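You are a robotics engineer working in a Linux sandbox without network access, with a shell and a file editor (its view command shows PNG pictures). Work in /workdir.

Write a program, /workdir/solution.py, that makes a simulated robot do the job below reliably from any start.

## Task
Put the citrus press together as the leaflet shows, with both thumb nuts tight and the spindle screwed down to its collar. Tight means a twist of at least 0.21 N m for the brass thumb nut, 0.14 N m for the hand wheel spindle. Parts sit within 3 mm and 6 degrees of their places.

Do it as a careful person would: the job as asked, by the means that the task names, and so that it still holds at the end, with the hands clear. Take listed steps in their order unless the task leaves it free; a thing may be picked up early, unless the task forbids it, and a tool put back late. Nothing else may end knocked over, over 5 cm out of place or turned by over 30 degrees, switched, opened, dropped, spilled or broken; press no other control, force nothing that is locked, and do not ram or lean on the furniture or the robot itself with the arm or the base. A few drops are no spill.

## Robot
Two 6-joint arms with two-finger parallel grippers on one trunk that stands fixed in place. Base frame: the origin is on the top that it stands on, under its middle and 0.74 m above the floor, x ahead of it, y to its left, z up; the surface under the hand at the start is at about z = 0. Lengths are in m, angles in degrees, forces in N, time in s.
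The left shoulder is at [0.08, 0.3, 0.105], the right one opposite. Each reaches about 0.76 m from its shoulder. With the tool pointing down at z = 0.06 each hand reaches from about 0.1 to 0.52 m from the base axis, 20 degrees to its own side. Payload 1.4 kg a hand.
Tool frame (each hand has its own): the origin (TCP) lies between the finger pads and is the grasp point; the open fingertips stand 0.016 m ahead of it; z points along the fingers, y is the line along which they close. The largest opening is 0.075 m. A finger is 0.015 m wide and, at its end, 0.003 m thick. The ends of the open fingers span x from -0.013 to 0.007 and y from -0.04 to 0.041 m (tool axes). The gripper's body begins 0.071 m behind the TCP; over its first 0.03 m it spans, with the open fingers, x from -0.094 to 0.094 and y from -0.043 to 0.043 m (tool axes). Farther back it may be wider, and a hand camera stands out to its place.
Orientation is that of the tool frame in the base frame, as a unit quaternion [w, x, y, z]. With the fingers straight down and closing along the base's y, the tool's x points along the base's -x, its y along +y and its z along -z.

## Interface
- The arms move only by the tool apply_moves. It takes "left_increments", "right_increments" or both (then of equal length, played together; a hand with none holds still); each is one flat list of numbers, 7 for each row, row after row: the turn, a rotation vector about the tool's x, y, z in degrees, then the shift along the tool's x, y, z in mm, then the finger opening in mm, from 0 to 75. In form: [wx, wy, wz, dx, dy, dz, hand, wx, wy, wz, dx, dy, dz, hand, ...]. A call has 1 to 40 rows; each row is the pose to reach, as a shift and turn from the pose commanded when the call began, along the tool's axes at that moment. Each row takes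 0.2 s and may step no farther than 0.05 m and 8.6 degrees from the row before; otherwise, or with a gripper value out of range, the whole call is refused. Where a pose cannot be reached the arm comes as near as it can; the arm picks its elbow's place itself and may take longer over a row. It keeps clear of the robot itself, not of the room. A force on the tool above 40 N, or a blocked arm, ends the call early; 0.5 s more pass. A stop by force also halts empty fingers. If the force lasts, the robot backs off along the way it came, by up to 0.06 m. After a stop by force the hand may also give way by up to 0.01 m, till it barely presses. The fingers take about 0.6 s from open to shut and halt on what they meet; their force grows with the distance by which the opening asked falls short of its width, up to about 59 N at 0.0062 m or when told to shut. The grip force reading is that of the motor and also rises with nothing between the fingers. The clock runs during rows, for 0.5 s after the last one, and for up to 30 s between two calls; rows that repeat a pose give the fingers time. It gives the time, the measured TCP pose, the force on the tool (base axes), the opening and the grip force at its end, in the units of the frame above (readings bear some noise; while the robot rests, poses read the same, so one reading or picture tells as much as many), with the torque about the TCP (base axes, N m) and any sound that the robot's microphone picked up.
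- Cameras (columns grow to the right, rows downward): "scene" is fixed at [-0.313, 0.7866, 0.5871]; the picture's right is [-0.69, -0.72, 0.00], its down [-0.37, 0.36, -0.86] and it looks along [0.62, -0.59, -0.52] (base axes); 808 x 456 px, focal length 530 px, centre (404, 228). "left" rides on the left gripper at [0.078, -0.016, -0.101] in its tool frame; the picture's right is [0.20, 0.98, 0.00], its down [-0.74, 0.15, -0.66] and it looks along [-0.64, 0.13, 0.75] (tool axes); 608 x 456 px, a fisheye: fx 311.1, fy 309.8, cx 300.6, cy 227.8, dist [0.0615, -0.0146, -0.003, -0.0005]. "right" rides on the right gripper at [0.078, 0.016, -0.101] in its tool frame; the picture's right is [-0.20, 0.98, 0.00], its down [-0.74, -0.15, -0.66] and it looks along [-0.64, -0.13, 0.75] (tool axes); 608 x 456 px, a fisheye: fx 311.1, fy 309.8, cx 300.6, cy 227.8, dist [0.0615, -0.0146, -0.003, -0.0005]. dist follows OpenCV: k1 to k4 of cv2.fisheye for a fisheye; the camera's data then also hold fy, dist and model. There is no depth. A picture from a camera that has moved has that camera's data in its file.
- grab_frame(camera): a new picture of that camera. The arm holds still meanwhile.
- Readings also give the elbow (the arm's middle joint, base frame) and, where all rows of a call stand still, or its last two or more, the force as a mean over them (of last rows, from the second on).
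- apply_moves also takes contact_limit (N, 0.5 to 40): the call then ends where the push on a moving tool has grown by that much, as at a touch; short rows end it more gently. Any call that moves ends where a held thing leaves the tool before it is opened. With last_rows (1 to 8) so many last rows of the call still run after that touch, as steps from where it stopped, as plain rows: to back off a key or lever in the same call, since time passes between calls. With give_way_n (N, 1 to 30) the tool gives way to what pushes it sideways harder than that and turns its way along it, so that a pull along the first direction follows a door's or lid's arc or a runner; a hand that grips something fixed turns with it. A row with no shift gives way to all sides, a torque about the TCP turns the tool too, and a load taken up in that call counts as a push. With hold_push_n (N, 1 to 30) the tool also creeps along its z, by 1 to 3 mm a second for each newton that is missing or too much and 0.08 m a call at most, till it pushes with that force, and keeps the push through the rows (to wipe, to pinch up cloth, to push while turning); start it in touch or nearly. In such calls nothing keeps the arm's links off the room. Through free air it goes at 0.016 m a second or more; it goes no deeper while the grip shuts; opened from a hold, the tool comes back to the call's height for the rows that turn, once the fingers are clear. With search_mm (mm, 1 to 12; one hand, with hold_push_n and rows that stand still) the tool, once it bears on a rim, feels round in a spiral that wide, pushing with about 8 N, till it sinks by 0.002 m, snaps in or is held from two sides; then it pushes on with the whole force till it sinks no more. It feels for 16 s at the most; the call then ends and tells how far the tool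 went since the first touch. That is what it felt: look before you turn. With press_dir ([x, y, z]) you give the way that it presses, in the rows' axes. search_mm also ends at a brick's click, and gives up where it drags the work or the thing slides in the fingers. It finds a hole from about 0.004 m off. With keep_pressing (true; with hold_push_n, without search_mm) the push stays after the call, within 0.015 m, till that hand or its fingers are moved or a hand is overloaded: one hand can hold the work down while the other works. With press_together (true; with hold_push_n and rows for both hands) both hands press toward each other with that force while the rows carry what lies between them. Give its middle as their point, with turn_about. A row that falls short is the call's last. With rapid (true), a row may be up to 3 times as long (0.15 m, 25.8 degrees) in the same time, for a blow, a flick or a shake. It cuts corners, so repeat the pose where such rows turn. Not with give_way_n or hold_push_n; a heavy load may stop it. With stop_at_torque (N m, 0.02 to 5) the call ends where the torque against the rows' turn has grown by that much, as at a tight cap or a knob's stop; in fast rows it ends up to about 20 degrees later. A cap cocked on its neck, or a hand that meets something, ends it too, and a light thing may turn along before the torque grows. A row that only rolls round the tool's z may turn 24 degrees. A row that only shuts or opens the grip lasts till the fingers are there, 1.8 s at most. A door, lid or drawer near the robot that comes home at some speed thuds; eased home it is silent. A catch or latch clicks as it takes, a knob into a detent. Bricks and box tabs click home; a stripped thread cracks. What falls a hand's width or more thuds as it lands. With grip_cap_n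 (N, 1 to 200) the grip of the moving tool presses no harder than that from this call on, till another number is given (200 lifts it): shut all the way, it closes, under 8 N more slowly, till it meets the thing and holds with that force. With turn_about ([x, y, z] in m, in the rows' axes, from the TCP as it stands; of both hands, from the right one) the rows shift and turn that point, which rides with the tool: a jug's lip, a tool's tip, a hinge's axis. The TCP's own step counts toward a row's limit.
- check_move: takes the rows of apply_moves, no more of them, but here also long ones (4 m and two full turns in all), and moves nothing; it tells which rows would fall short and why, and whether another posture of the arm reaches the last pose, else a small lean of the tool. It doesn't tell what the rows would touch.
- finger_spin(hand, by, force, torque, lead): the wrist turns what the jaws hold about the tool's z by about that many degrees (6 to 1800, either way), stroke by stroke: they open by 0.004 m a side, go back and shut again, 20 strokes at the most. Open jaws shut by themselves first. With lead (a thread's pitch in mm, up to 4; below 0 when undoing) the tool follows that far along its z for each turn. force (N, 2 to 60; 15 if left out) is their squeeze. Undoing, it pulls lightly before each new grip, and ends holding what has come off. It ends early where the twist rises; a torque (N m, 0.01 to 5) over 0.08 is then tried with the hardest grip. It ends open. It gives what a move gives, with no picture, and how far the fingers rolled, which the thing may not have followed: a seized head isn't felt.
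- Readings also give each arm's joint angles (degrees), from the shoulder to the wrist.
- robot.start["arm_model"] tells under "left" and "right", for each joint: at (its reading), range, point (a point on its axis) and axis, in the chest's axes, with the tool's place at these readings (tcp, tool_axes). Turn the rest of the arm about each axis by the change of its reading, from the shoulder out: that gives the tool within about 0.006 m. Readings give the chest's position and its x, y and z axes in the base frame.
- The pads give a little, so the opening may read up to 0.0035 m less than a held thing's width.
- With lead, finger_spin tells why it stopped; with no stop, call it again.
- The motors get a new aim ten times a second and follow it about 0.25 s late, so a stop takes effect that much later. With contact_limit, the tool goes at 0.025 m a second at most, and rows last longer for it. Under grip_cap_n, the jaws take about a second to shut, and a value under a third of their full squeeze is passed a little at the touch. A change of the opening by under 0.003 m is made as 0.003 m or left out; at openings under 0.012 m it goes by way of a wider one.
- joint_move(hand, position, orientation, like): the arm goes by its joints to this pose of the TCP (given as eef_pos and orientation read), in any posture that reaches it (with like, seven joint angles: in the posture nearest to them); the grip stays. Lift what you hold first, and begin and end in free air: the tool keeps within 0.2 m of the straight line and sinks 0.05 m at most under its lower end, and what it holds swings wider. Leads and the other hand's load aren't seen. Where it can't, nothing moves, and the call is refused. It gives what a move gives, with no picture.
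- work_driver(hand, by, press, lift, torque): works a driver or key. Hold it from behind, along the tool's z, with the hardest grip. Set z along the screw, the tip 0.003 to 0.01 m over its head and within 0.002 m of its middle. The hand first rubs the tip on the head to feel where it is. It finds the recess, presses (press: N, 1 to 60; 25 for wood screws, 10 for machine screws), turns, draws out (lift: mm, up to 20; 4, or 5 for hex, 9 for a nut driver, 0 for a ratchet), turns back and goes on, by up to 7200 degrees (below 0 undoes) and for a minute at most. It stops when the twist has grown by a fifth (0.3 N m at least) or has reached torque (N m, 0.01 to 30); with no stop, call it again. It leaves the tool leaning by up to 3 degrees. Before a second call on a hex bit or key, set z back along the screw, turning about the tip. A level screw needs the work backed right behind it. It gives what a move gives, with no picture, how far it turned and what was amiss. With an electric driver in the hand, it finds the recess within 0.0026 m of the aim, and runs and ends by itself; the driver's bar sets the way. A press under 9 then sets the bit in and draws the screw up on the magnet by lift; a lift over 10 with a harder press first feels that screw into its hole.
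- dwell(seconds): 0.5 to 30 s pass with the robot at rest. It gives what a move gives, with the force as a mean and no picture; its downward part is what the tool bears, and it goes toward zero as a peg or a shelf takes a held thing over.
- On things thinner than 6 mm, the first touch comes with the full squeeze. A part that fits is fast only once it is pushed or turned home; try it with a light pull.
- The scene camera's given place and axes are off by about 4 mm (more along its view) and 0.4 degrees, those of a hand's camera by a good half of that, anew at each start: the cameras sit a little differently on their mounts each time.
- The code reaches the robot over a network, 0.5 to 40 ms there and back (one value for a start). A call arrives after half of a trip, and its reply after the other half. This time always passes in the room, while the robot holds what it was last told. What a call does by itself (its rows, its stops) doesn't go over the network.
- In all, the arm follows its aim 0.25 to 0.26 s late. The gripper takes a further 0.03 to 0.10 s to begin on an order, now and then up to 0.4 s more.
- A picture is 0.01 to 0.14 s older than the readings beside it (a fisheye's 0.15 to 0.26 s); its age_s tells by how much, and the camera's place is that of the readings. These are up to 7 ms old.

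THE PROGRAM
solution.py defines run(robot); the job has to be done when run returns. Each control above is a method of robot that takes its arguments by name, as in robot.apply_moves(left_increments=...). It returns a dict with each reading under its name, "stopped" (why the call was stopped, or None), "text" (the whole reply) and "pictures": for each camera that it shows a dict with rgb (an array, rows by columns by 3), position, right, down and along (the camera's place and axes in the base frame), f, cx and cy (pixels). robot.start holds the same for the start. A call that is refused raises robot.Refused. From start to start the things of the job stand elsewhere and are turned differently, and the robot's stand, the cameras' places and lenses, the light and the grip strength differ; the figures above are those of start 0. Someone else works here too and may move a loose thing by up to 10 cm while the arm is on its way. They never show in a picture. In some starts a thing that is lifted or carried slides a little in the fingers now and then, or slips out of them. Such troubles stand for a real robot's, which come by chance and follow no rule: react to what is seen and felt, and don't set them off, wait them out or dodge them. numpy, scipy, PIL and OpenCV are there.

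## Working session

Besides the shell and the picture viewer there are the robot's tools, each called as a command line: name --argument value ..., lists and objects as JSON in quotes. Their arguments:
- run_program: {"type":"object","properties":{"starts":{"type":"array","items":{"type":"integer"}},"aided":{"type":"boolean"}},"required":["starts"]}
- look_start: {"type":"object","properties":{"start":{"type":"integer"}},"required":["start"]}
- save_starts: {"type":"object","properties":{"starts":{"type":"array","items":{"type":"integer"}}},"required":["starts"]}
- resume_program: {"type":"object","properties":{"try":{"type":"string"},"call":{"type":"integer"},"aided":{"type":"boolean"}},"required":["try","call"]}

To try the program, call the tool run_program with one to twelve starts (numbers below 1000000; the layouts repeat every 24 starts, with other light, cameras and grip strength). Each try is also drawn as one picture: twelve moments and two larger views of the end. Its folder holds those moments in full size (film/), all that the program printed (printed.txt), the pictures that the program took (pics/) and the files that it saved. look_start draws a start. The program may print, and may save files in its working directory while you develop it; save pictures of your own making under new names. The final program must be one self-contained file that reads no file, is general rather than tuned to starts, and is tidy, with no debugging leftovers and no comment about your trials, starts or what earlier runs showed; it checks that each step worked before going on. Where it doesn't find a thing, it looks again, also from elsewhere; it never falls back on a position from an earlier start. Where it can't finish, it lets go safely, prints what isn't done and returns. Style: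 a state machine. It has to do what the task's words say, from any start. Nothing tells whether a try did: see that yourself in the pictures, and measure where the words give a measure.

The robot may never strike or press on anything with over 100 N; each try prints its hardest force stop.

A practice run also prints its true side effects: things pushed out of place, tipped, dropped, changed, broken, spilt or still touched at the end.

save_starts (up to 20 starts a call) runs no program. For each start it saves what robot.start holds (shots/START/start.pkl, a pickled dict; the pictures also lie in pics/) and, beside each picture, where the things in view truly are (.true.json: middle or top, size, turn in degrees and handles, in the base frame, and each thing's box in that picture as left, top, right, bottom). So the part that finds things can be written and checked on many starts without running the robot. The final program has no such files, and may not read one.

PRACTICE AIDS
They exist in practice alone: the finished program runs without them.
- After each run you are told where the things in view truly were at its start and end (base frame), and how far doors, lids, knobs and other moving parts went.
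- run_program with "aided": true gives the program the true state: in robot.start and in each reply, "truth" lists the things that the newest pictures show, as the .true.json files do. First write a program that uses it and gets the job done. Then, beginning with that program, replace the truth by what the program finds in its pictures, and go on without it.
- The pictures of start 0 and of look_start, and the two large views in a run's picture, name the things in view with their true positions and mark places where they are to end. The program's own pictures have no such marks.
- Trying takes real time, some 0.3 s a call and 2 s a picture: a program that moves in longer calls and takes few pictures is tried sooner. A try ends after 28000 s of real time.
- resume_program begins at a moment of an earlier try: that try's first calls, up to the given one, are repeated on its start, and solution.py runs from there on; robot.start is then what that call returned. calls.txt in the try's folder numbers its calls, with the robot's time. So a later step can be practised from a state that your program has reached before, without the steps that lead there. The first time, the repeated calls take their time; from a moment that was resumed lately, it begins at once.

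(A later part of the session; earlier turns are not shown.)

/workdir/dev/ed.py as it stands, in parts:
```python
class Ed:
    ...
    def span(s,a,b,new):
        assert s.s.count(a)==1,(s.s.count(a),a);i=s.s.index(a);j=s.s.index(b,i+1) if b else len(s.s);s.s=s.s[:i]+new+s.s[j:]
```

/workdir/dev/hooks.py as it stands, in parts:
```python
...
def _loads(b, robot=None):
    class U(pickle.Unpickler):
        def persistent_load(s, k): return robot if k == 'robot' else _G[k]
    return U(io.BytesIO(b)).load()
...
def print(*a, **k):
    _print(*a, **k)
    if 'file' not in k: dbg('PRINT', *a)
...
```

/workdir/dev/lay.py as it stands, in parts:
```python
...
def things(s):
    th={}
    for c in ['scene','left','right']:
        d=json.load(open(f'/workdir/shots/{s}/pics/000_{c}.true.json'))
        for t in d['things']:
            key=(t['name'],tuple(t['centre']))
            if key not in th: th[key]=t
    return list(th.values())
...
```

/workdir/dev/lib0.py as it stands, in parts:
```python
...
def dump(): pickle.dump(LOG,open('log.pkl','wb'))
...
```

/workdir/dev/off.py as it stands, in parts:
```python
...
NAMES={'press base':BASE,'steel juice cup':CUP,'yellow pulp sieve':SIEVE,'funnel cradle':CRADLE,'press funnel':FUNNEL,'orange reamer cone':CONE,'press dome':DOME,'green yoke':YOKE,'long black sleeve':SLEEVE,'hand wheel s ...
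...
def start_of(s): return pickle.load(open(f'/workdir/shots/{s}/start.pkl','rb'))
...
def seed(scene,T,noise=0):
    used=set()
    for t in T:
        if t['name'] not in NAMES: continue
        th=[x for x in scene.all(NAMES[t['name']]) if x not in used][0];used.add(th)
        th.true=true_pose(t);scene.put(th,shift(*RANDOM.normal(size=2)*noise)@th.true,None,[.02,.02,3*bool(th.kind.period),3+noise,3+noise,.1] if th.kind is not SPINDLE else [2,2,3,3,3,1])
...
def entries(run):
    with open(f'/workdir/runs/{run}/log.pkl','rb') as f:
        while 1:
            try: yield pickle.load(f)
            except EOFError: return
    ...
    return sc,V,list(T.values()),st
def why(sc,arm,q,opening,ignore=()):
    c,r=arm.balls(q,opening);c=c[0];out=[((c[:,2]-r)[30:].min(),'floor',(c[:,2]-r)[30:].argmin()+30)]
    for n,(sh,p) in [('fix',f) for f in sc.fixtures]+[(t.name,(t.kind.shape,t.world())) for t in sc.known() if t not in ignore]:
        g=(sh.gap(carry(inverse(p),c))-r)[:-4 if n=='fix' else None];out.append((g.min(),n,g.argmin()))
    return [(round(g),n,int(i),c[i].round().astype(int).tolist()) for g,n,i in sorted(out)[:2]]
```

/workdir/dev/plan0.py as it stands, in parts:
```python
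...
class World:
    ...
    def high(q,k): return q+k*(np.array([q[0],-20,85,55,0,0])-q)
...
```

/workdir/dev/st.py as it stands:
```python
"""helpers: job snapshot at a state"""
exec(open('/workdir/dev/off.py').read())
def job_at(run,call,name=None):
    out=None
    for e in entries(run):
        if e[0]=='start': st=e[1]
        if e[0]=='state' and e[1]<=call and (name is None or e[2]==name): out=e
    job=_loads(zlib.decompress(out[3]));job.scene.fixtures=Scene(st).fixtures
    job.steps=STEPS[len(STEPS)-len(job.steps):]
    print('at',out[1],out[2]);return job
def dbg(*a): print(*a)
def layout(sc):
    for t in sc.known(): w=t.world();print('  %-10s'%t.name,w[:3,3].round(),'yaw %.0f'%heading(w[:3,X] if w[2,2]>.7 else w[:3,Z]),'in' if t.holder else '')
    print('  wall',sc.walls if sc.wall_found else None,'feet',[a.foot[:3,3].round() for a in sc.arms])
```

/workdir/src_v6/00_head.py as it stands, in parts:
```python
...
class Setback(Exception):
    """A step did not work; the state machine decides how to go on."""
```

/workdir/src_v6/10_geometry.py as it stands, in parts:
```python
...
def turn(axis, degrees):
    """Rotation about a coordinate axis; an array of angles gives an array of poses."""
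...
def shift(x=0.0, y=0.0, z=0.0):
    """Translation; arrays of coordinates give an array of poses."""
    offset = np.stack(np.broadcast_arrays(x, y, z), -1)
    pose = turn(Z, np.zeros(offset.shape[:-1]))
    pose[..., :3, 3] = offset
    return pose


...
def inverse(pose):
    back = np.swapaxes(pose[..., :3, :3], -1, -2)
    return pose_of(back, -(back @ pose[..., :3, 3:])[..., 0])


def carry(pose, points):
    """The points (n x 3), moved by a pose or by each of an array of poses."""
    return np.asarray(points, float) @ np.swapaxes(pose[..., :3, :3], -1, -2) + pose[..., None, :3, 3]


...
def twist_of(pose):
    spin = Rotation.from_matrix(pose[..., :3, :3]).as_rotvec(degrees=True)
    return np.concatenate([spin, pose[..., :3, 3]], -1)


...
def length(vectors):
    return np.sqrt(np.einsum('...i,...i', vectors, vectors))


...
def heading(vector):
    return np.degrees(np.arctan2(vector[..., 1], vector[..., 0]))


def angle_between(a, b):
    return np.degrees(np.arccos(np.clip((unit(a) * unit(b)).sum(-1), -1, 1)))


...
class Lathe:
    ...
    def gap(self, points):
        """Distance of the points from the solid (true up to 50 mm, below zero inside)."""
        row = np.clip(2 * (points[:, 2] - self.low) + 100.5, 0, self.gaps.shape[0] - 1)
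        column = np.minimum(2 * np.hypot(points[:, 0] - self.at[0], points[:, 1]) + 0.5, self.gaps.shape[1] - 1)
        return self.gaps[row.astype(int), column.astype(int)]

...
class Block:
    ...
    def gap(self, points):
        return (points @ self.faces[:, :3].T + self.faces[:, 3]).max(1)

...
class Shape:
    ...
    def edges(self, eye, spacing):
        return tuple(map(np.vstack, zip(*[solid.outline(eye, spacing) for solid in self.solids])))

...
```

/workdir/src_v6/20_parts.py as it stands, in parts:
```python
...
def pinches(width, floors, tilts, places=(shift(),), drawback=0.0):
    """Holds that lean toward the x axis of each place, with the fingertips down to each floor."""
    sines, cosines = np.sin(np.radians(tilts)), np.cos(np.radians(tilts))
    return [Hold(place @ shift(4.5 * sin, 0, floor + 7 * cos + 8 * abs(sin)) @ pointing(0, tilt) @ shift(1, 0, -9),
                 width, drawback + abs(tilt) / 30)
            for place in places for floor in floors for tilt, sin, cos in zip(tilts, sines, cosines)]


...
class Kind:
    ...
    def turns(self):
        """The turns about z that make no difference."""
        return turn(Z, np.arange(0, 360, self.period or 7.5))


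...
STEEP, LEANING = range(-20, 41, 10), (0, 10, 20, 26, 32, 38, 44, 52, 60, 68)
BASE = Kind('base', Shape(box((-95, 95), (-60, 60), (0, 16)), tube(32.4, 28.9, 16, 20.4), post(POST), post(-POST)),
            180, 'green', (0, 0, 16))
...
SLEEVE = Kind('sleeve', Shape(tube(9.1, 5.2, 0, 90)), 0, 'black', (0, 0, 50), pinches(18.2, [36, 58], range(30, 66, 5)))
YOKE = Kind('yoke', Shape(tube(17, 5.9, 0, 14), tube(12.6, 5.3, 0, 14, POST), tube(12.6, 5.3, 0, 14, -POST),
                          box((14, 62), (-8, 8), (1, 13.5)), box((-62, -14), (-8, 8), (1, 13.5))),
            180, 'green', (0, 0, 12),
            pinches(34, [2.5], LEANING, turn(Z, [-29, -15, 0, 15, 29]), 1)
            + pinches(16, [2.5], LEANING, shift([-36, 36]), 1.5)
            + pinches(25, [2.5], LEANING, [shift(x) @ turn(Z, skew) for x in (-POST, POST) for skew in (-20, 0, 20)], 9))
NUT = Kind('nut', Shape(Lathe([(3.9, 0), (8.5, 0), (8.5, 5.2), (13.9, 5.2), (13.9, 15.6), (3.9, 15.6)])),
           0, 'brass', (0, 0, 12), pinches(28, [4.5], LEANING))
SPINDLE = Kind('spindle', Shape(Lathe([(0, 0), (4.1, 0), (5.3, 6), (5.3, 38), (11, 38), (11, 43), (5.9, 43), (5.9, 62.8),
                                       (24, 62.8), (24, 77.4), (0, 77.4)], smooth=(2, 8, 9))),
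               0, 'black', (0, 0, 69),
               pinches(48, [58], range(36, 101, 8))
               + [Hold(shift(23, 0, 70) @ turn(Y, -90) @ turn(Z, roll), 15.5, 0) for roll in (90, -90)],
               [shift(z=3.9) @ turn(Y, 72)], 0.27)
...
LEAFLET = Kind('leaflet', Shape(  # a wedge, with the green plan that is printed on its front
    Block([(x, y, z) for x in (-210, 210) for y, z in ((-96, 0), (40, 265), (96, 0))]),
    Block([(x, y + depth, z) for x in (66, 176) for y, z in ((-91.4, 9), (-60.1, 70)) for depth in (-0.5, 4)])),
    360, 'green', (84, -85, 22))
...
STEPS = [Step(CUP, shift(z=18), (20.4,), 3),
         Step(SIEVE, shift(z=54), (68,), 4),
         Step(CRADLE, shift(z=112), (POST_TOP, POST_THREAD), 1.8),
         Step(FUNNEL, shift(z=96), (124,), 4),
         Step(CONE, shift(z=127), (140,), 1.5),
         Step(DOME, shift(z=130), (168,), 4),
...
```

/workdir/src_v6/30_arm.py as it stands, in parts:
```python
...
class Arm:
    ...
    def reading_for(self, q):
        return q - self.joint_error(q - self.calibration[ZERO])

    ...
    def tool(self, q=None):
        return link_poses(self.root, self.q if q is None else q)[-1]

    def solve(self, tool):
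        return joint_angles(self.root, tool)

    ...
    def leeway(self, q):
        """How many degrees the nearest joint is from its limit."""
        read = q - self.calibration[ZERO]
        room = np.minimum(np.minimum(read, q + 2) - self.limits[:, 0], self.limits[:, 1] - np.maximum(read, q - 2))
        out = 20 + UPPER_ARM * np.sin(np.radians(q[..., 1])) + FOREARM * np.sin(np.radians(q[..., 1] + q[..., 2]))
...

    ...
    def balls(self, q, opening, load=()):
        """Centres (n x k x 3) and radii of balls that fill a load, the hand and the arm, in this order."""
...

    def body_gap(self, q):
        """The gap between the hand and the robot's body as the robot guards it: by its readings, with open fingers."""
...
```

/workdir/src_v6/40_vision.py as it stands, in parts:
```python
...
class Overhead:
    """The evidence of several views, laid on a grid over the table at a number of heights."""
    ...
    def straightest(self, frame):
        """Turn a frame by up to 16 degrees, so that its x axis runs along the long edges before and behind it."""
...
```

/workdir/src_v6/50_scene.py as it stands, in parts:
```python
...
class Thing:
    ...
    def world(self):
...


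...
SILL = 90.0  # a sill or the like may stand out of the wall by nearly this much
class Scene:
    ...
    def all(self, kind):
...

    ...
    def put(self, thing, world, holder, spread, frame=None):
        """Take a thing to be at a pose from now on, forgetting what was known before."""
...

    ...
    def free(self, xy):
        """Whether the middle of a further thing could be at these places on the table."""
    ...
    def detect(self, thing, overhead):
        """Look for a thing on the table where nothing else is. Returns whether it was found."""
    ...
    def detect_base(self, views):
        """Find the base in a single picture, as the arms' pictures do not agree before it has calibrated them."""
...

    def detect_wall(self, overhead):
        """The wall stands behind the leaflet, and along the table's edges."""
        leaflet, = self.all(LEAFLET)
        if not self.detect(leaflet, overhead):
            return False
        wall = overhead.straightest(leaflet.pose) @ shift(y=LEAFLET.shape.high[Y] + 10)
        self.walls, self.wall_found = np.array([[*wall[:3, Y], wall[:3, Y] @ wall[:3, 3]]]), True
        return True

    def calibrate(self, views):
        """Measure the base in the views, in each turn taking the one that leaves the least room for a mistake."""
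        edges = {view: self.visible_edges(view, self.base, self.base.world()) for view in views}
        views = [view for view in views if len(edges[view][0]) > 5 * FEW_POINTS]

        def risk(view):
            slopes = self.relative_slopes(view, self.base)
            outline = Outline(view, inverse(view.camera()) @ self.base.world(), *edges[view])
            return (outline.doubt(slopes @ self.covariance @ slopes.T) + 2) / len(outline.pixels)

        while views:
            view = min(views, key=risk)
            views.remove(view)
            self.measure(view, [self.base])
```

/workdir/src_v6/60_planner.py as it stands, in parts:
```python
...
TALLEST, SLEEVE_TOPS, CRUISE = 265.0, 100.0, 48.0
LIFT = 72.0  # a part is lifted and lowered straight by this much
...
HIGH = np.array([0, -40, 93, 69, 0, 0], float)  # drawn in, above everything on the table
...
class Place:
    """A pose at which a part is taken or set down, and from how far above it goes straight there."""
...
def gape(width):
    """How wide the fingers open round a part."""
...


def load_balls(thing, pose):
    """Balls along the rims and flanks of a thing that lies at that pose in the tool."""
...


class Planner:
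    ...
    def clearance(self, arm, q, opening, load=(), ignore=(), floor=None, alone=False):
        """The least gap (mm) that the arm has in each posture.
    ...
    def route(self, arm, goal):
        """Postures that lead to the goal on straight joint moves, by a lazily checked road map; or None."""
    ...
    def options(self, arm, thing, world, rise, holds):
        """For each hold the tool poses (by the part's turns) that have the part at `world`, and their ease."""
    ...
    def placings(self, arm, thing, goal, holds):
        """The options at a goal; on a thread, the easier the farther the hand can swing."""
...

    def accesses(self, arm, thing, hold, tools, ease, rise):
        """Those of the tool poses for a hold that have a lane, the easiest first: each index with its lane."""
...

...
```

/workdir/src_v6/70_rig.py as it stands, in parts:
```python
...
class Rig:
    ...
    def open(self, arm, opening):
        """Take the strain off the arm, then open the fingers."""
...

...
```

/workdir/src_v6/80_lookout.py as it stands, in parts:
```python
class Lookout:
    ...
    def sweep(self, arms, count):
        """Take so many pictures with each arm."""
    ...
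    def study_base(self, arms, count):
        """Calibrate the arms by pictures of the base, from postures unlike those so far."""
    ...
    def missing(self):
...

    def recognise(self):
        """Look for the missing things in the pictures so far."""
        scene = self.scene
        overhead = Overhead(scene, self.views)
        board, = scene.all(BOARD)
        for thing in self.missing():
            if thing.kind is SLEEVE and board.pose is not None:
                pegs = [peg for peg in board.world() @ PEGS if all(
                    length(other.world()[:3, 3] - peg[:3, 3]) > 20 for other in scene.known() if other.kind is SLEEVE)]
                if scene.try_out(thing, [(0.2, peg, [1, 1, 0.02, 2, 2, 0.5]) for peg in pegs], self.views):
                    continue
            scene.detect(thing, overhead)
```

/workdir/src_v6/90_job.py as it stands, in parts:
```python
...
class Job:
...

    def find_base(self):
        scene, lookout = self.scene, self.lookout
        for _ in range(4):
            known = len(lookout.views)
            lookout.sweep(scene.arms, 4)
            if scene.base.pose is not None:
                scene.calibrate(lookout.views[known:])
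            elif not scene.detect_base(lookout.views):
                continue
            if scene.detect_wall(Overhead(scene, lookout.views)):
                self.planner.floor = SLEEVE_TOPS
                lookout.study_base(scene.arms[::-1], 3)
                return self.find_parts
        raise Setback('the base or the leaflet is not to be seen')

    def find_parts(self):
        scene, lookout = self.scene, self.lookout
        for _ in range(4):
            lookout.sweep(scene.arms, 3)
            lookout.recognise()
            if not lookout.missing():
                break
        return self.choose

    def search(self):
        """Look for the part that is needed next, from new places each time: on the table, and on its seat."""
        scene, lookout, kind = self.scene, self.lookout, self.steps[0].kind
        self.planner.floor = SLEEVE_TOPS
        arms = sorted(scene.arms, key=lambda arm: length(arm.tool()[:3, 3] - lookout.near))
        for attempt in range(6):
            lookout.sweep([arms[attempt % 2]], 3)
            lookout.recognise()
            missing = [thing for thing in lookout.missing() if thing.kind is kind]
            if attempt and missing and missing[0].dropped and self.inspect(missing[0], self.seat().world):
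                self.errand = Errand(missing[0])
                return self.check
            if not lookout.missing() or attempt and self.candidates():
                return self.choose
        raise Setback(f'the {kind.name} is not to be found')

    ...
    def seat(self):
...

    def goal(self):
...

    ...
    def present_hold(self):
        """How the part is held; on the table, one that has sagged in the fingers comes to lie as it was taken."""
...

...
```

```bash
cd /workdir && cat > /tmp/e3.py <<'EOF'
import sys;sys.path.insert(0,'/workdir/dev');from ed import Ed
with Ed('src/50_scene.py') as e:
    e.span('    def detect_wall(self','    def calibrate','''    def wall_behind(self, leaflet, overhead):
        """The plane of the wall: it stands behind the leaflet, and along the table's edges."""
        wall = overhead.straightest(leaflet.pose) @ shift(y=LEAFLET.shape.high[Y] + 10)
        return np.array([[*wall[:3, Y], wall[:3, Y] @ wall[:3, 3]]])

    def detect_wall(self, views):
        """Look for the leaflet and the wall. They count as found once further pictures show them where they were."""
        leaflet, = self.all(LEAFLET)
        before, leaflet.pose = leaflet.pose, None
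        overhead = Overhead(self, views)
        if self.detect(leaflet, overhead):
            wall = self.wall_behind(leaflet, overhead)
            if min(wall[0, 3] - wall[0, :3] @ pose[:3, 3] for pose in [self.base.pose] + [arm.foot for arm in self.arms]) < 100:
                leaflet.pose = None
            elif before is not None and (np.abs(twist_of(inverse(before) @ leaflet.pose)) < [1, 1, 10, 40, 40, 5]).all():
                self.walls, self.wall_found = wall, True
        return self.wall_found

''')
with Ed('src/90_job.py') as e:
    e.span('    def find_base(self','    def search','''    def find_base(self):
        """Find the base, the leaflet and the wall, keeping within the room that is known to be free."""
        scene, lookout = self.scene, self.lookout
        leaflet, = scene.all(LEAFLET)
        for _ in range(6):
            known = len(lookout.views)
            lookout.near = None if leaflet.pose is None else carry(leaflet.pose, [(40, -150, 0)])[0]
            lookout.sweep(scene.arms[::-1] if known else scene.arms, 4 if leaflet.pose is None else 2)
            if scene.base.pose is not None:
                scene.calibrate(lookout.views[known:])
            elif not scene.detect_base(lookout.views):
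                continue
            if scene.detect_wall(lookout.views):
                self.planner.floor, lookout.near = SLEEVE_TOPS, None
                lookout.study_base(scene.arms[::-1], 3)
                return self.find_parts
        raise Setback('the base or the leaflet is not to be seen')

    def find_parts(self):
        scene, lookout = self.scene, self.lookout
        for _ in range(4):
            lookout.sweep(scene.arms, 3)
            overhead = Overhead(scene, lookout.views)
            scene.walls = scene.wall_behind(*scene.all(LEAFLET), overhead)
            lookout.recognise(overhead)
            if not lookout.missing():
                break
        return self.choose

''')
    e.r("            lookout.recognise()\n            missing =","            lookout.recognise(Overhead(scene, lookout.views))\n            missing =")
with Ed('src/80_lookout.py') as e:
    e.r('''    def recognise(self):
        """Look for the missing things in the pictures so far."""
        scene = self.scene
        overhead = Overhead(scene, self.views)
''','''    def recognise(self, overhead):
        """Look for the missing things in the pictures so far."""
        scene = self.scene
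''')
with Ed('dev/off.py') as e:
    e.span('def why(',None,'''def why(sc,arm,q,opening,ignore=(),load=()):
    c,r=arm.balls(q,opening,load);c=c[0];n0=len(load);out=[((c[:,2]-r)[30+n0:-4].min(),'floor',(c[:,2]-r)[30+n0:-4].argmin()+30+n0)]
    for n,(sh,p) in [('fix',f) for f in sc.fixtures]+[(t.name,(t.kind.shape,t.world())) for t in sc.known() if t not in ignore]:
        g=sh.gap(carry(inverse(p),c));g=np.where(g<45,g-r,99)[:-4 if n=='fix' else None];out.append((g.min(),n,g.argmin()))
    g=(sc.walls[:,3]-c@sc.walls[:,:3].T).min(1)-r;g=np.minimum(g,6+14*g/SILL);out.append((g.min(),'wall',g.argmin()))
    out.append((2*arm.body_gap(q)[0]-15,'body',0))
    return [(round(g),n,int(i)-n0,c[i].round().astype(int).tolist()) for g,n,i in sorted(out)[:2]]
''')
EOF
python3 /tmp/e3.py; cat > /tmp/q.py <<'EOF'
exec(open('/workdir/dev/st.py').read())
job=job_at('017_start17',10000,'choose');sc=job.scene;layout(sc);pl=job.planner;pl.floor=CRUISE
th=sc.all(YOKE)[0];arm=sc.arms[0]
print(th.pose is None)
from collections import Counter
for h in YOKE.holds:
    for T in th.world()@YOKE.turns()@h.tool:
        q=arm.solve(T);lw=arm.leeway(q);lw2=arm.leeway(arm.solve(shift(z=LIFT)@T))
        if lw>0: print(h.tool[:3,3].round(),'tilt %.0f az %.0f'%(angle_between(T[:3,2],-np.eye(3)[2]),heading(T[:3,2])),'lw %.0f %.0f'%(lw,lw2),why(sc,arm,q,gape(h.width),[th]))
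EOF
python3 /tmp/q.py | cut -c1-170 | head -80
```

```text
at 292 choose
  base       [461. 179.   1.] yaw 122 
  leaflet    [787. 194.   0.] yaw -136 
  peg board  [234. -85.  -0.] yaw -148 
  yoke       [660. 284.  -0.] yaw 52 
  sieve      [461. 179.  54.] yaw 17 in
  cone       [460. 179. 128.] yaw 69 in
  nut        [363.  81.  -0.] yaw -0 
  nut        [320. 258.  -0.] yaw -0 
  sleeve     [422. 240. 124.] yaw -163 in
  sleeve     [499. 117. 124.] yaw -178 in
  spindle    [  79. -137.    4.] yaw 50 
  cradle     [461. 178. 112.] yaw 122 in
  funnel     [461. 178.  97.] yaw -51 in
  cup        [461. 179.  18.] yaw -28 in
  dome       [461. 178. 130.] yaw 107 in
  wall [[  0.66  -0.75   0.   482.34]] feet [array([ 60., 300.,  -0.]), array([  60., -300.,   -0.])]
False
[-3.  2. 19.] tilt 38 az 23 lw 23 -90 [(-2, 'base', 48, [431, 270, 266]), (32, 'leaflet', 15, [670, 264, 6])]
[-3.  2. 19.] tilt 44 az 23 lw 39 22 [(-1, 'base', 47, [453, 262, 257]), (17, 'floor', 42, [539, 214, 38])]
[-4.  2. 18.] tilt 52 az 23 lw 54 43 [(-20, 'base', 47, [434, 257, 249]), (-3, 'floor', 42, [538, 214, 18])]
[-4.  2. 17.] tilt 60 az 23 lw 59 57 [(-29, 'base', 47, [418, 252, 234]), (-23, 'floor', 42, [539, 214, -2])]
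[-4.  2. 15.] tilt 68 az 23 lw 56 56 [(-43, 'floor', 42, [542, 216, -22]), (-36, 'sleeve', 46, [433, 243, 183])]
[-4.  1. 19.] tilt 44 az 37 lw 26 -90 [(-14, 'base', 48, [429, 252, 263]), (17, 'floor', 42, [560, 187, 38])]
[-4.  1. 18.] tilt 52 az 37 lw 43 30 [(-15, 'base', 48, [414, 244, 264]), (-3, 'floor', 42, [558, 186, 18])]
[-4.  1. 17.] tilt 60 az 37 lw 45 45 [(-26, 'base', 47, [434, 231, 234]), (-23, 'floor', 42, [559, 187, -2])]
[-4.  1. 15.] tilt 68 az 37 lw 41 41 [(-43, 'floor', 42, [562, 189, -22]), (-31, 'sleeve', 47, [423, 224, 214])]
[-4.  0. 18.] tilt 52 az 52 lw 17 -90 [(-23, 'base', 48, [436, 228, 246]), (-5, 'sleeve', 48, [436, 228, 246])]
[-4.  0. 17.] tilt 60 az 52 lw 33 18 [(-23, 'floor', 42, [588, 164, -2]), (-20, 'base', 48, [426, 219, 245])]
[-5.  0. 15.] tilt 68 az 52 lw 27 27 [(-43, 'floor', 42, [590, 167, -22]), (-18, 'dome', 46, [484, 194, 193])]
[-40.   0.  19.] tilt 44 az 52 lw 9 -90 [(-15, 'base', 48, [434, 219, 251]), (2, 'sleeve', 48, [434, 219, 251])]
[-40.   0.  18.] tilt 52 az 52 lw 28 -1 [(-16, 'base', 42, [565, 135, 18]), (-3, 'floor', 42, [565, 135, 18])]
[-40.   0.  17.] tilt 60 az 52 lw 31 26 [(-23, 'floor', 42, [566, 136, -2]), (-15, 'base', 42, [566, 136, -2])]
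[-41.   0.  15.] tilt 68 az 52 lw 24 25 [(-43, 'floor', 42, [568, 139, -22]), (-28, 'dome', 46, [467, 170, 198])]
[32.  0. 17.] tilt 60 az 52 lw 23 -90 [(-24, 'base', 48, [440, 239, 234]), (-23, 'floor', 42, [610, 192, -2])]
[31.  0. 15.] tilt 68 az 52 lw 29 28 [(-43, 'floor', 42, [612, 195, -22]), (-30, 'base', 48, [431, 230, 226])]
[-75.   1.  20.] tilt 32 az 32 lw 24 -90 [(-1, 'base', 48, [419, 228, 277]), (13, 'sieve', 42, [513, 144, 67])]
[-75.   1.  19.] tilt 38 az 32 lw 38 19 [(-4, 'base', 42, [510, 141, 53]), (12, 'cup', 42, [510, 141, 53])]
[-76.   1.  19.] tilt 44 az 32 lw 48 35 [(-6, 'base', 42, [507, 140, 38]), (12, 'cup', 42, [507, 140, 38])]
[-76.   1.  18.] tilt 52 az 32 lw 49 49 [(-19, 'base', 42, [506, 139, 18]), (-16, 'dome', 45, [477, 184, 211])]
[-76.   2.  17.] tilt 60 az 32 lw 44 44 [(-42, 'dome', 45, [455, 177, 187]), (-23, 'floor', 42, [506, 139, -2])]
[-76.   2.  15.] tilt 68 az 32 lw 39 39 [(-43, 'dome', 45, [435, 173, 158]), (-43, 'floor', 42, [510, 141, -22])]
[-76.   0.  19.] tilt 38 az 52 lw 7 -90 [(-4, 'base', 48, [428, 207, 257]), (14, 'leaflet', 42, [546, 110, 53])]
[-76.   0.  19.] tilt 44 az 52 lw 22 -90 [(1, 'base', 42, [544, 108, 38]), (7, 'leaflet', 42, [544, 108, 38])]
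[-76.   0.  18.] tilt 52 az 52 lw 34 15 [(-11, 'base', 42, [543, 107, 18]), (-8, 'sleeve', 45, [520, 152, 222])]
[-76.   0.  17.] tilt 60 az 52 lw 30 30 [(-26, 'sleeve', 45, [503, 140, 203]), (-23, 'floor', 42, [543, 107, -2])]
[-77.   0.  15.] tilt 68 az 52 lw 22 22 [(-43, 'floor', 42, [546, 110, -22]), (-30, 'sleeve', 45, [487, 131, 178])]
[68.  1. 18.] tilt 52 az 32 lw 25 -90 [(-3, 'floor', 42, [595, 252, 18]), (40, 'wall', 43, [657, 283, 202])]
[68.  2. 17.] tilt 60 az 32 lw 42 32 [(-23, 'floor', 42, [596, 252, -2]), (1, 'base', 48, [428, 282, 241])]
[68.  2. 15.] tilt 68 az 32 lw 52 47 [(-43, 'floor', 42, [599, 254, -22]), (-8, 'sleeve', 48, [420, 276, 228])]
[68.  0. 17.] tilt 60 az 52 lw 3 -90 [(-23, 'floor', 42, [632, 220, -2]), (-23, 'sleeve', 49, [414, 263, 216])]
[67.  0. 15.] tilt 68 az 52 lw 27 14 [(-43, 'floor', 42, [635, 223, -22]), (-22, 'base', 49, [409, 255, 231])]
```

```bash
cd /workdir && grep -v "    see " runs/017_start20/dbg.txt | awk '/reach yoke/{f=1} f' | head -48 | cut -c1-150; cat > /tmp/q.py <<'EOF'
exec(open('/workdir/dev/st.py').read())
L=[e[1] for e in entries('017_start20') if e[0]=='state' and e[2]=='deliver'];print(L)
job=job_at('017_start20',L[-10] if 0 else int(sys.argv[1]),'deliver');sc=job.scene;layout(sc);pl=job.planner
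e=job.errand;arm=e.arm;goal=job.goal();hold=job.present_hold()
print('q',arm.q,e.spot is None, 'hold',twist_of(hold.tool))
(tools,),(ease,)=pl.placings(arm,e.thing,goal,[hold]);print(ease)
load=load_balls(e.thing,e.thing.pose)
print('here',pl.clearance(arm,arm.q,arm.opening,load,floor=pl.floor),why(sc,arm,arm.q,arm.opening,[e.thing],load))
for i,lane in pl.accesses(arm,e.thing,hold,tools,ease,goal.rise):
    way=lane+[shift(z=goal.rise)@tools[i]];q=arm.solve(way[0]);print(i,len(lane),way[0][:3,3],q,pl.clearance(arm,q,arm.opening,load,floor=pl.floor),why(sc,arm,q,arm.opening,[e.thing],load),pl.route(arm,q))
for T in tools: q=arm.solve(T);print(q,arm.leeway(q),arm.leeway(arm.solve(shift(z=goal.rise)@T)),why(sc,arm,np.nan_to_num(q),25,[e.thing]))
EOF
```

```text
[287 558s] reach yoke left tilt 44 w 25  cpu 51
[295 578s] grasp cpu 52
[296 580s]   gripped yoke 24.9 of 25
[297 583s] deliver cpu 52
[298 583s]   in hand True [-0.6 -7.3 -2.7  2.3 -0.1 -1.1]
[298 583s] PRINT deliver: the left hand finds no way there for the yoke
[298 583s] recover cpu 52
[298 583s] retreat cpu 52
[298 583s] deliver cpu 52
[299 583s]   in hand True [-1.1 -7.8 -2.3  2.2 -0.2 -0.9]
[299 583s] PRINT deliver: the left hand finds no way there for the yoke
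[299 583s] recover cpu 53
[299 583s] retreat cpu 53
[299 583s] deliver cpu 53
[300 583s]   in hand True [-1.5 -8.  -1.9  2.2 -0.3 -0.8]
[300 583s] PRINT deliver: the left hand finds no way there for the yoke
[300 583s] recover cpu 53
[300 583s] retreat cpu 53
[300 583s] set_aside cpu 53
[300 583s] deliver cpu 54
[301 583s]   in hand True [-1.9 -8.1 -1.5  2.3 -0.4 -0.7]
[303 596s] set_down cpu 55
[304 599s] release cpu 55
[306 605s] choose cpu 55
[306 605s] reach yoke left tilt 44 w 25  cpu 57
[313 617s] grasp cpu 58
[314 618s]   gripped yoke 24.8 of 25
[315 622s] deliver cpu 58
[316 622s]   in hand True [-1.1 -5.3 -2.8  1.4  0.2 -0.9]
[316 622s] PRINT deliver: the left hand finds no way there for the yoke
[316 622s] recover cpu 59
[316 622s] retreat cpu 59
[316 622s] deliver cpu 59
[317 622s]   in hand True [-1.  -5.4 -2.8  1.4  0.2 -0.9]
[317 622s] PRINT deliver: the left hand finds no way there for the yoke
[317 622s] recover cpu 59
[317 622s] retreat cpu 59
[317 622s] deliver cpu 59
[318 622s]   in hand True [-1.1 -5.4 -2.8  1.4  0.2 -0.9]
[318 622s] PRINT deliver: the left hand finds no way there for the yoke
[318 622s] recover cpu 60
[318 622s] retreat cpu 60
[318 622s] set_aside cpu 60
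[318 622s] deliver cpu 60
[319 622s]   in hand True [-1.1 -5.4 -2.8  1.4  0.2 -0.9]
[320 626s] set_down cpu 60
[321 630s] release cpu 60
[323 635s] choose cpu 60
```

```bash
cd /workdir && python3 /tmp/q.py 298 | cut -c1-220; echo; python3 /tmp/q.py 316 | tail -n 6 | cut -c1-220;  grep -h "in hand" -B3 runs/017_start*/dbg.txt | grep -v "  see" | grep -A2 "gripped yoke" | grep -E "gripped|in hand" | head -40; for s in 12 13 15 16 18 19 21 22 23; do grep -v "    see" runs/017_start$s/dbg.txt | awk '/reach yoke/{f=1} /reach nut/{f=0} f' | grep -E "reach|in hand" | cut -d']' -f2- | tr '\n' ' ' | cut -c1-260; echo; done
```

```text
[57, 80, 100, 112, 157, 186, 214, 238, 269, 297, 298, 299, 300, 315, 316, 317, 318, 330, 331, 332]
at 298 deliver
  base       [309. 272.   0.] yaw 90 
  leaflet    [591. 578.   0.] yaw -88 
  peg board  [472. 107.  -0.] yaw -109 
  yoke       [429. 457.  55.] yaw 87 in
  sieve      [310. 273.  54.] yaw -30 in
  cone       [308. 271. 128.] yaw 52 in
  nut        [229.  20.   0.] yaw -0 
  nut        [435. 286.  -0.] yaw 0 
  sleeve     [310. 344. 125.] yaw -143 in
  sleeve     [310. 199. 124.] yaw -135 in
  spindle    [295.  53.   3.] yaw 15 
  cradle     [309. 271. 112.] yaw 90 in
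  funnel     [308. 271.  97.] yaw -15 in
  cup        [309. 272.  18.] yaw -83 in
  dome       [308. 272. 131.] yaw 67 in
  wall [[  1.     0.     0.   697.02]] feet [array([ 60., 300.,   0.]), array([  60., -300.,    0.])]
q [ 25.95  32.65  76.92  83.34 -42.79 105.93] True hold [162.85  24.37 -53.93 -70.42   0.57  18.92]
[-1. -1.]
here [-6.94] [(37, 'wall', 43, [463, 502, 219]), (81, 'floor', 42, [374, 517, 102])]
[ -9.25  -7.78  89.51  79.4  -31.92  58.09] 8.067313023695206 -0.11501545735819718 [(4, 'base', 17, [296, 195, 229]), (4, 'sleeve', 15, [297, 193, 220])]
[  -3.8    12.18   68.65  116.25   33.54 -115.73] -28.781141024601695 -38.9876979396286 [(4, 'base', 17, [322, 347, 229]), (4, 'sleeve', 15, [321, 350, 220])]

  wall [[  1.     0.     0.   697.02]] feet [array([ 60., 300.,   0.]), array([  60., -300.,    0.])]
q [-50.14   5.03 112.26  63.35  43.77 -89.4 ] True hold [161.86  23.72 -56.82 -70.19   0.98  19.82]
[-1. -1.]
here [1.99] [(19, 'sleeve', 13, [294, 162, 181]), (23, 'base', 13, [294, 162, 181])]
[ -8.    -8.38  90.4   78.87 -34.21  59.16] 8.564585391593042 0.4416912806268982 [(4, 'base', 2, [322, 204, 231]), (6, 'sleeve', 15, [297, 193, 221])]
[  -4.99   12.97   68.2   117.5    35.09 -117.34] -30.0633916695339 -40.30882165695104 [(4, 'base', 2, [297, 340, 231]), (5, 'sleeve', 15, [322, 351, 221])]
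 reach yoke left tilt 32 w 34  cpu 41    in hand True [ 0.2 -0.2  0.1  0.3  0.  -0.1]    in hand True [ 0.8 -0.   2.   0.5 -0.1  1.1]    in hand True [ 1.  -0.1  1.9  0.4 -0.   1.1] 

 reach yoke left tilt 38 w 34  cpu 46    in hand True [-0.4 -0.4  0.3  0.3 -0.3 -0.2]    in hand True [-0.1 -0.3  0.1  0.  -0.2 -0.1]    in hand True [ 0.1 -0.3  0.   0.1 -0.2 -0.1] 

 reach yoke left tilt 44 w 34  cpu 44    in hand True [ 0.1 -0.  -0.1  0.   0.2  0.1]    in hand True [ 0.2  0.1 -0.4  0.1  0.3  0. ]    in hand True [ 0.3  0.4 -0.7  0.1  0.2 -0.1]    in hand True [ 0.5  0.4 -0.7  0.3  0.1 -0.4] 

 reach yoke left tilt 38 w 34  cpu 53    in hand True [-0.4  0.8  0.9  1.3 -0.5 -1.1]    in hand True [-0.6  1.   1.1  1.5 -0.5 -1.5]    in hand True [-2.4  2.1 -0.6  2.4 -0.7  1.6]    in hand True [-2.2  1.8 -0.8  2.3 -0.7  1.7] 

 reach yoke left tilt 38 w 34  cpu 66  reach yoke left tilt 38 w 34  cpu 69    in hand True [-0.6  0.6  0.6 -0.6 -0.6  0.1]    in hand True [-0.4  0.4  0.6 -0.7 -0.6 -0.2]    in hand True [-0.4  0.1  0.6 -0.7 -0.6 -0.2] 

 reach yoke right tilt 44 w 34  cpu 45    in hand True [-0.1 -0.5  0.8 -0.6  0.  -0.6]    in hand True [ 1.7 -0.6  2.5  2.7  0.1  2.7]    in hand True [ 1.7 -0.6  2.7  2.7  0.   2.8] 

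 reach yoke left tilt 38 w 34  cpu 49    in hand True [-0.5 -0.6  0.6 -0.3  0.2  0.2]    in hand True [-0.6 -1.   1.  -0.4  0.2  0.4]    in hand True [-0.6 -1.1  1.  -0.4  0.3  0.4] 

 reach yoke left tilt 38 w 34  cpu 42    in hand True [-0.2  0.4  0.2  0.1 -0.2 -0.1]    in hand True [-0.6  0.7  0.5  0.1 -0.3 -0.5]    in hand True [-0.9 -0.1  0.5  0.2 -0.4 -0.4] 

 reach yoke left tilt 38 w 34  cpu 45    in hand True [-0.4  0.3  0.5  0.7 -0.2 -0.9]    in hand True [-0.3 -0.2  0.2  0.9 -0.1 -1.2]    in hand True [ 0.1 -0.7 -0.3  1.   0.  -1.1] 
```

```bash
cd /workdir && cat > dev/mklay.py <<'EOF'
"""true first poses of all things for the 24 layouts -> dev/layouts.pkl"""
exec(open('/workdir/dev/st.py').read())
out={}
for s in range(24):
    run=('015' if s<12 else '017')+f'_start{s}';T=[];sp=None
    def add(L):
        for t in L or []:
            k=NAMES.get(t['name'])
            if k is None or t['centre'][2]>.06 and k not in (BASE,LEAFLET): continue
            same=[u for u in T if u['name']==t['name']]
            if len(same)<(2 if k in (NUT,SLEEVE) else 1) and all(length(np.array(u['centre'])-t['centre'])>.02 for u in same): T.append(t)
    for e in entries(run):
        if e[0]=='start': add(e[1]['truth'])
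        if e[0]=='view' and e[1]<90: add(e[3])
        if e[0]=='state' and e[2]=='choose' and sp is None:
            sc=_loads(zlib.decompress(e[3])).scene;sp=sc.all(SPINDLE)[0].pose
    t=[t for t in T if 'spindle' in t['name']][0]
    out[s]=(T,sp)
    print(s,len(T),t['centre'],t['yaw'],t['tilt'],None if sp is None else (carry(sp,[SPINDLE.shape.middle])[0].round(),heading(sp[:3,Z]).round()))
pickle.dump(out,open('/workdir/dev/layouts.pkl','wb'))
EOF
python3 dev/mklay.py
```

```text
0 15 [0.22, -0.296, 0.016] -31.0 72 (array([ 220., -298.,   15.]), np.float64(-152.0))
1 15 [0.315, 0.01, 0.016] -124.0 72 (array([316.,  11.,  15.]), np.float64(-13.0))
2 15 [0.463, 0.098, 0.016] 85.0 72 (array([477.,  97.,  15.]), np.float64(-94.0))
3 15 [0.534, -0.496, 0.016] -6.0 72 (array([ 536., -498.,   14.]), np.float64(-110.0))
4 15 [0.355, -0.157, 0.016] -84.0 72 (array([ 348., -162.,   14.]), np.float64(167.0))
5 15 [0.248, -0.175, 0.016] -29.0 72 (array([ 260., -173.,   14.]), np.float64(124.0))
6 15 [0.328, -0.26, 0.016] -60.0 72 (array([ 322., -262.,   14.]), np.float64(108.0))
7 15 [0.44, 0.041, 0.016] -11.0 72 (array([437.,  43.,  14.]), np.float64(-177.0))
8 15 [0.515, -0.017, 0.015] -174.0 72 (array([518., -25.,  15.]), np.float64(-35.0))
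9 15 [0.206, -0.214, 0.016] -94.0 72 (array([ 211., -219.,   15.]), np.float64(65.0))
10 15 [0.477, -0.277, 0.016] -136.0 72 (array([ 481., -276.,   15.]), np.float64(95.0))
11 15 [0.569, 0.037, 0.016] 82.0 72 (array([565.,  36.,  15.]), np.float64(-123.0))
12 15 [0.218, -0.139, 0.016] 87.0 72 (array([ 209., -136.,   16.]), np.float64(-107.0))
13 15 [0.13, 0.047, 0.016] 127.0 72 (array([130.,  49.,  16.]), np.float64(-18.0))
14 15 [0.494, -0.049, 0.016] 29.0 72 (array([128., 366.,  16.]), np.float64(63.0))
15 15 [0.451, -0.217, 0.016] -86.0 72 (array([ 459., -215.,   16.]), np.float64(16.0))
16 15 [0.398, -0.168, 0.021] 170.0 81 (array([ 407., -170.,   15.]), np.float64(-6.0))
17 15 [0.113, -0.11, 0.016] -69.0 72 (array([ 101., -110.,   16.]), np.float64(50.0))
18 15 [0.496, -0.107, 0.021] 180.0 81 (array([ 489., -110.,   15.]), np.float64(9.0))
19 15 [0.212, -0.309, 0.016] 174.0 72 (array([ 211., -306.,   16.]), np.float64(55.0))
20 15 [0.335, 0.063, 0.016] -81.0 72 (array([331.,  61.,  16.]), np.float64(15.0))
21 15 [0.344, -0.199, 0.016] -14.0 72 (array([ 353., -199.,   16.]), np.float64(180.0))
22 15 [0.241, -0.269, 0.016] -58.0 72 (array([ 239., -274.,   16.]), np.float64(116.0))
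23 15 [0.129, -0.073, 0.016] -83.0 72 (array([122., -72.,  16.]), np.float64(47.0))
```

```bash
cd /workdir && cat > dev/lays.py <<'EOF'
exec(open('/workdir/dev/st.py').read())
LAY=pickle.load(open('/workdir/dev/layouts.pkl','rb'))
def scene_of(s,upto=0):
    T,sp=LAY[s];sc=Scene(start_of(s));seed(sc,T);lf=sc.things[1];turned=abs(heading(lf.pose[:3,1]))>25
    a=np.radians(-45 if turned else 0);n=np.array([np.cos(a),np.sin(a),0]);sc.walls=np.array([[*n,n@lf.pose[:3,3]+106]]);sc.wall_found=True
    t=[t for t in T if 'spindle' in t['name']][0];h=heading(sp[:3,Z]) if s!=14 else 170
    P=turn(Z,h)@(SPINDLE.rests[0] if t['tilt']<76 else shift(z=13.5)@turn(Y,81));P[:2,3]+=np.array(t['centre'][:2])*1000-carry(P,[SPINDLE.shape.middle])[0,:2];sc.all(SPINDLE)[0].pose=P
    pl=Planner(sc);pl.floor=CRUISE
    for a in sc.arms: a.read=a.aim=a.reading_for(HIGH+[35*a.side,0,0,0,0,0])
    for step in STEPS[:upto]:
        th=[t for t in sc.all(step.kind) if not t.fitted][0];sc.put(th,sc.base.pose@step.seat,sc.base,[0]*6);th.fitted=True
    return sc,pl
def seat_of(sc,step): return Place(sc.base.pose@step.seat,step.narrows[0]-step.seat[2,3]+7,sc.base,step.thread is not None)
def tilt_of(h): return int(round(angle_between(h.tool[:3,2],-np.eye(3)[2])))
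EOF
cat > /tmp/q.py <<'EOF'
exec(open('/workdir/dev/lays.py').read())
fam={'boss':pinches(34,[2.5],LEANING,turn(Z,[-29,-15,0,15,29])),'boss38':pinches(34,[2.5],LEANING,turn(Z,[-38,38])),'boss45':pinches(34,[6],LEANING,turn(Z,[-45,45])),'bar':pinches(16,[2.5],LEANING,shift([-36,36])),'bar25':pinches(16,[2.5],LEANING,shift([-27,27])),'eye':[h for h in YOKE.holds if h.width==25]}
for s in range(24):
    sc,pl=scene_of(s,8);th=sc.all(YOKE)[0];seat=seat_of(sc,STEPS[8]);o=[]
    for n,H in fam.items():
        r=[]
        for arm in sc.arms:
            a=pl.options(arm,th,th.world(),LIFT,H)[1].max(1);b=pl.options(arm,th,seat.world,seat.rise,H)[1].max(1);r.append((a.max(),b.max(),np.minimum(a,b).max()))
        r=np.array(r).clip(0).round().astype(int);o.append(f'{n} {r[:,0].max():2d}/{r[:,1].max():2d}/{r[:,2].max():2d}')
    print('%2d'%s,' | '.join(o),flush=True)
EOF
python3 /tmp/q.py
```

```text
 0 boss 31/31/31 | boss38 31/31/31 | boss45 31/31/31 | bar 31/29/28 | bar25 31/30/30 | eye 31/25/25
 1 boss 31/31/31 | boss38 31/31/31 | boss45 31/31/30 | bar 31/30/30 | bar25 31/30/30 | eye 31/25/25
 2 boss 31/31/30 | boss38 31/31/30 | boss45 31/31/31 | bar 31/27/26 | bar25 31/29/26 | eye 31/25/25
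 3 boss 31/31/31 | boss38 31/31/31 | boss45 31/31/31 | bar 31/29/29 | bar25 31/30/30 | eye 31/25/25
 4 boss  0/31/ 0 | boss38  0/31/ 0 | boss45 21/31/21 | bar  0/30/ 0 | bar25  0/31/ 0 | eye 29/25/25
 5 boss 29/31/ 0 | boss38 29/29/ 0 | boss45 30/29/ 0 | bar  0/30/ 0 | bar25  0/30/ 0 | eye 27/25/25
 6 boss 31/31/ 0 | boss38 31/27/26 | boss45 31/30/29 | bar 31/28/ 0 | bar25 31/29/ 0 | eye 31/25/ 0
 7 boss 29/31/29 | boss38 30/31/30 | boss45 30/31/30 | bar 31/29/27 | bar25 31/30/28 | eye 30/25/25
 8 boss 31/31/30 | boss38 31/31/31 | boss45 31/31/31 | bar 31/27/ 0 | bar25 31/29/ 0 | eye 31/25/25
 9 boss 31/31/27 | boss38 31/30/29 | boss45 31/31/30 | bar 31/30/ 0 | bar25 31/30/ 0 | eye 31/25/23
10 boss 31/31/30 | boss38 31/31/31 | boss45 31/31/31 | bar 31/29/27 | bar25 31/30/30 | eye 31/25/25
11 boss 31/31/31 | boss38 31/30/ 0 | boss45 31/30/27 | bar 31/30/30 | bar25 31/31/31 | eye 31/25/25
12 boss 30/31/30 | boss38 30/31/30 | boss45 31/31/30 | bar 31/30/30 | bar25 31/31/31 | eye 31/25/25
13 boss 31/31/31 | boss38 31/31/31 | boss45 31/31/31 | bar 31/29/27 | bar25 31/30/29 | eye 31/25/25
14 boss 31/29/ 0 | boss38 31/30/27 | boss45 31/30/30 | bar 31/26/ 0 | bar25 31/27/ 0 | eye 31/25/22
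15 boss 31/31/30 | boss38 31/30/30 | boss45 31/31/31 | bar 31/28/ 0 | bar25 31/29/ 0 | eye 31/25/25
16 boss 30/31/30 | boss38 31/31/31 | boss45 31/31/31 | bar 31/29/27 | bar25 31/30/29 | eye 31/25/25
17 boss  0/31/ 0 | boss38 20/31/ 0 | boss45 27/31/ 0 | bar  0/29/ 0 | bar25  0/30/ 0 | eye  0/25/ 0
18 boss 31/31/31 | boss38 31/31/31 | boss45 31/31/31 | bar 31/29/29 | bar25 31/30/29 | eye 31/25/25
19 boss 31/31/29 | boss38 31/31/29 | boss45 31/31/30 | bar 31/30/29 | bar25 31/31/ 0 | eye 31/25/23
20 boss 31/29/ 0 | boss38 31/29/29 | boss45 31/30/30 | bar 31/26/ 0 | bar25 31/27/ 0 | eye 31/25/23
21 boss 31/31/31 | boss38 31/31/31 | boss45 31/31/31 | bar 31/29/29 | bar25 31/30/30 | eye 31/25/25
22 boss 31/31/31 | boss38 31/31/31 | boss45 31/31/31 | bar 31/29/29 | bar25 31/30/30 | eye 31/25/25
23 boss 31/31/31 | boss38 31/31/31 | boss45 31/31/31 | bar 31/30/30 | bar25 31/31/31 | eye 31/25/25
```

```bash
cd /workdir && grep -v "    see " runs/017_start22/dbg.txt | awk '/reach nut/{n++} n>=2' | cut -c1-190 | head -90
```

```text
[398 930s] reach nut right tilt 44 w 28  cpu 53
[409 948s] grasp cpu 53
[410 950s]   gripped nut 26.9 of 28
[411 953s] deliver cpu 53
[412 953s]   in hand True [ 0.5 -0.4 -0.1  0.2  0.5 -0.7]
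[414 960s] line_up cpu 53
[415 960s]   in hand True [ 0.6  0.3 -0.2  0.2  0.6 -0.9]
[415 960s]   miss 3.39 sd [0.17 0.73 0.24]
[420 967s]   in hand True [ 0.5  0.7 -0.1  0.3  0.6 -0.9]
[420 967s]   miss 1.12 sd [0.17 0.7  0.25]
[425 973s] lower cpu 54
[426 975s]   sink 8.0 radius 0 -> 8.27 [ 0.92 -1.98]
[426 975s] start_thread cpu 54
[427 976s]   push 8.26
[428 980s]   started 60.0 9.2
[428 980s] release cpu 54
[430 984s] check cpu 54
[431 984s]   sits rise 8.1 aside 0.4 tilt 0.7 [([309, 174, 236], -3.0, 0), ([165, 174, 243], -42.0, 0)]
[431 984s]   sits rise 8.1 aside 0.4 tilt 0.7 [([309, 174, 236], -3.0, 0), ([165, 174, 243], -42.0, 0)]
[431 984s] choose cpu 55
[431 984s] take_up cpu 55
[433 990s]   swing right tilt 68 120.0
[435 994s] screw cpu 55
[436 1000s]   stroke 7.2 open 27.2 swung 120 Tz 0.04
[438 1011s]   stroke 6.8 open 0.0 swung 120 Tz 0.04
[438 1011s] PRINT screw: the fingers have lost the nut
[438 1011s] recover cpu 55
[440 1014s] PRINT recover: the right arm was stopped (right hand out of reach, approached as far as the arm can: row 3 (row 3: the arm would meet the other arm; short by 0.007 m and 0.0 degr
[440 1014s] recover cpu 55
[440 1014s] choose cpu 55
[440 1014s] take_up cpu 55
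[442 1021s]   swing right tilt 68 97.5
[444 1025s] screw cpu 56
[445 1032s] PRINT screw: the right arm was stopped (right hand out of reach, approached as far as the arm can: row 18 (row 18: the arm would meet the other arm; short by 0.001 m and 4.0 degr
[445 1032s] recover cpu 56
[447 1034s] PRINT recover: the right arm was stopped (right hand out of reach, approached as far as the arm can: row 1 (row 1: the arm would meet the other arm; short by 0.023 m and 6.0 degr
[447 1034s] recover cpu 56
[447 1034s] choose cpu 56
[447 1034s] take_up cpu 56
[449 1039s]   swing right tilt 68 75.0
[451 1043s] screw cpu 56
[452 1050s]   stroke 6.5 open 0.0 swung 71 Tz 0.31
[452 1050s] PRINT screw: the fingers have lost the nut
[452 1050s] recover cpu 56
[455 1054s] PRINT recover: the right arm was stopped (stopped in row 4 (right hand): the force on the tool passed its limit at 40 N (the readings are from after the stop) (forearm on the oth
[455 1054s] recover cpu 56
[455 1054s] choose cpu 56
[455 1054s] take_up cpu 56
[457 1059s]   swing right tilt 44 60.0
[459 1062s] screw cpu 57
[460 1068s]   stroke 6.8 open 26.7 swung 60 Tz -0.02
[462 1078s]   stroke 6.6 open 0.0 swung 60 Tz -0.02
[462 1078s] PRINT screw: the fingers have lost the nut
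[462 1078s] recover cpu 57
[464 1082s] choose cpu 57
[464 1082s] take_up cpu 57
[467 1091s]   swing left tilt 44 52.5
[468 1091s] PRINT take_up: the nut does not show on its thread
[468 1091s] recover cpu 57
[469 1093s] PRINT recover: the left arm cannot reach there
[469 1093s] recover cpu 57
[469 1093s] choose cpu 57
[469 1093s] finish cpu 57
[470 1097s] PRINT Not done: nut, spindle
```

```bash
cd /workdir && grep -v "    see " runs/017_start19/dbg.txt | grep -B14 -A12 "lost the nut" | cut -c1-150 | head -70
```

```text
[309 569s]   sink 8.0 radius 0 -> 13.85 [0.37 2.65]
[310 574s]   sink 8.0 radius 1.2 -> 8.25 [-1.21  0.06]
[310 574s] start_thread cpu 51
[311 575s]   push 8.87
[312 580s]   started 67.5 7.81
[312 580s] release cpu 51
[314 583s] check cpu 51
[316 583s]   sits rise 7.7 aside 0.1 tilt 0.4 [([462, -26, 243], -44.0, 0)]
[316 583s]   sits rise 7.7 aside 0.1 tilt 0.4 [([462, -26, 243], -44.0, 0)]
[316 583s] choose cpu 51
[316 583s] take_up cpu 51
[319 593s]   swing left tilt 60 82.5
[321 596s] screw cpu 52
[322 601s]   stroke 7.4 open 0.0 swung 69 Tz 0.02
[322 601s] PRINT screw: the fingers have lost the nut
[322 601s] recover cpu 52
[324 604s] choose cpu 52
[324 604s] take_up cpu 52
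[327 614s]   swing right tilt 44 67.5
[329 618s] screw cpu 52
[330 624s]   stroke 7.5 open 0.0 swung 68 Tz -0.01
[330 624s] PRINT screw: the fingers have lost the nut
[330 624s] recover cpu 52
[332 628s] choose cpu 52
[332 628s] take_up cpu 52
[335 637s]   swing left tilt 68 67.5
[337 640s] screw cpu 53
[338 646s]   stroke 7.1 open 27.5 swung 67 Tz 0.08
[340 655s]   stroke 6.8 open 27.1 swung 67 Tz 0.02
[342 664s]   stroke 6.6 open 26.8 swung 67 Tz -0.11
[344 673s]   stroke 6.4 open 27.1 swung 67 Tz 0.00
[346 682s]   stroke 6.1 open 26.8 swung 67 Tz 0.06
[348 686s]   height 5.91 of 5.88 [([462, -26, 242], -51.0, 0)]
[349 692s]   stroke 5.9 open 26.8 swung 67 Tz 0.04
```

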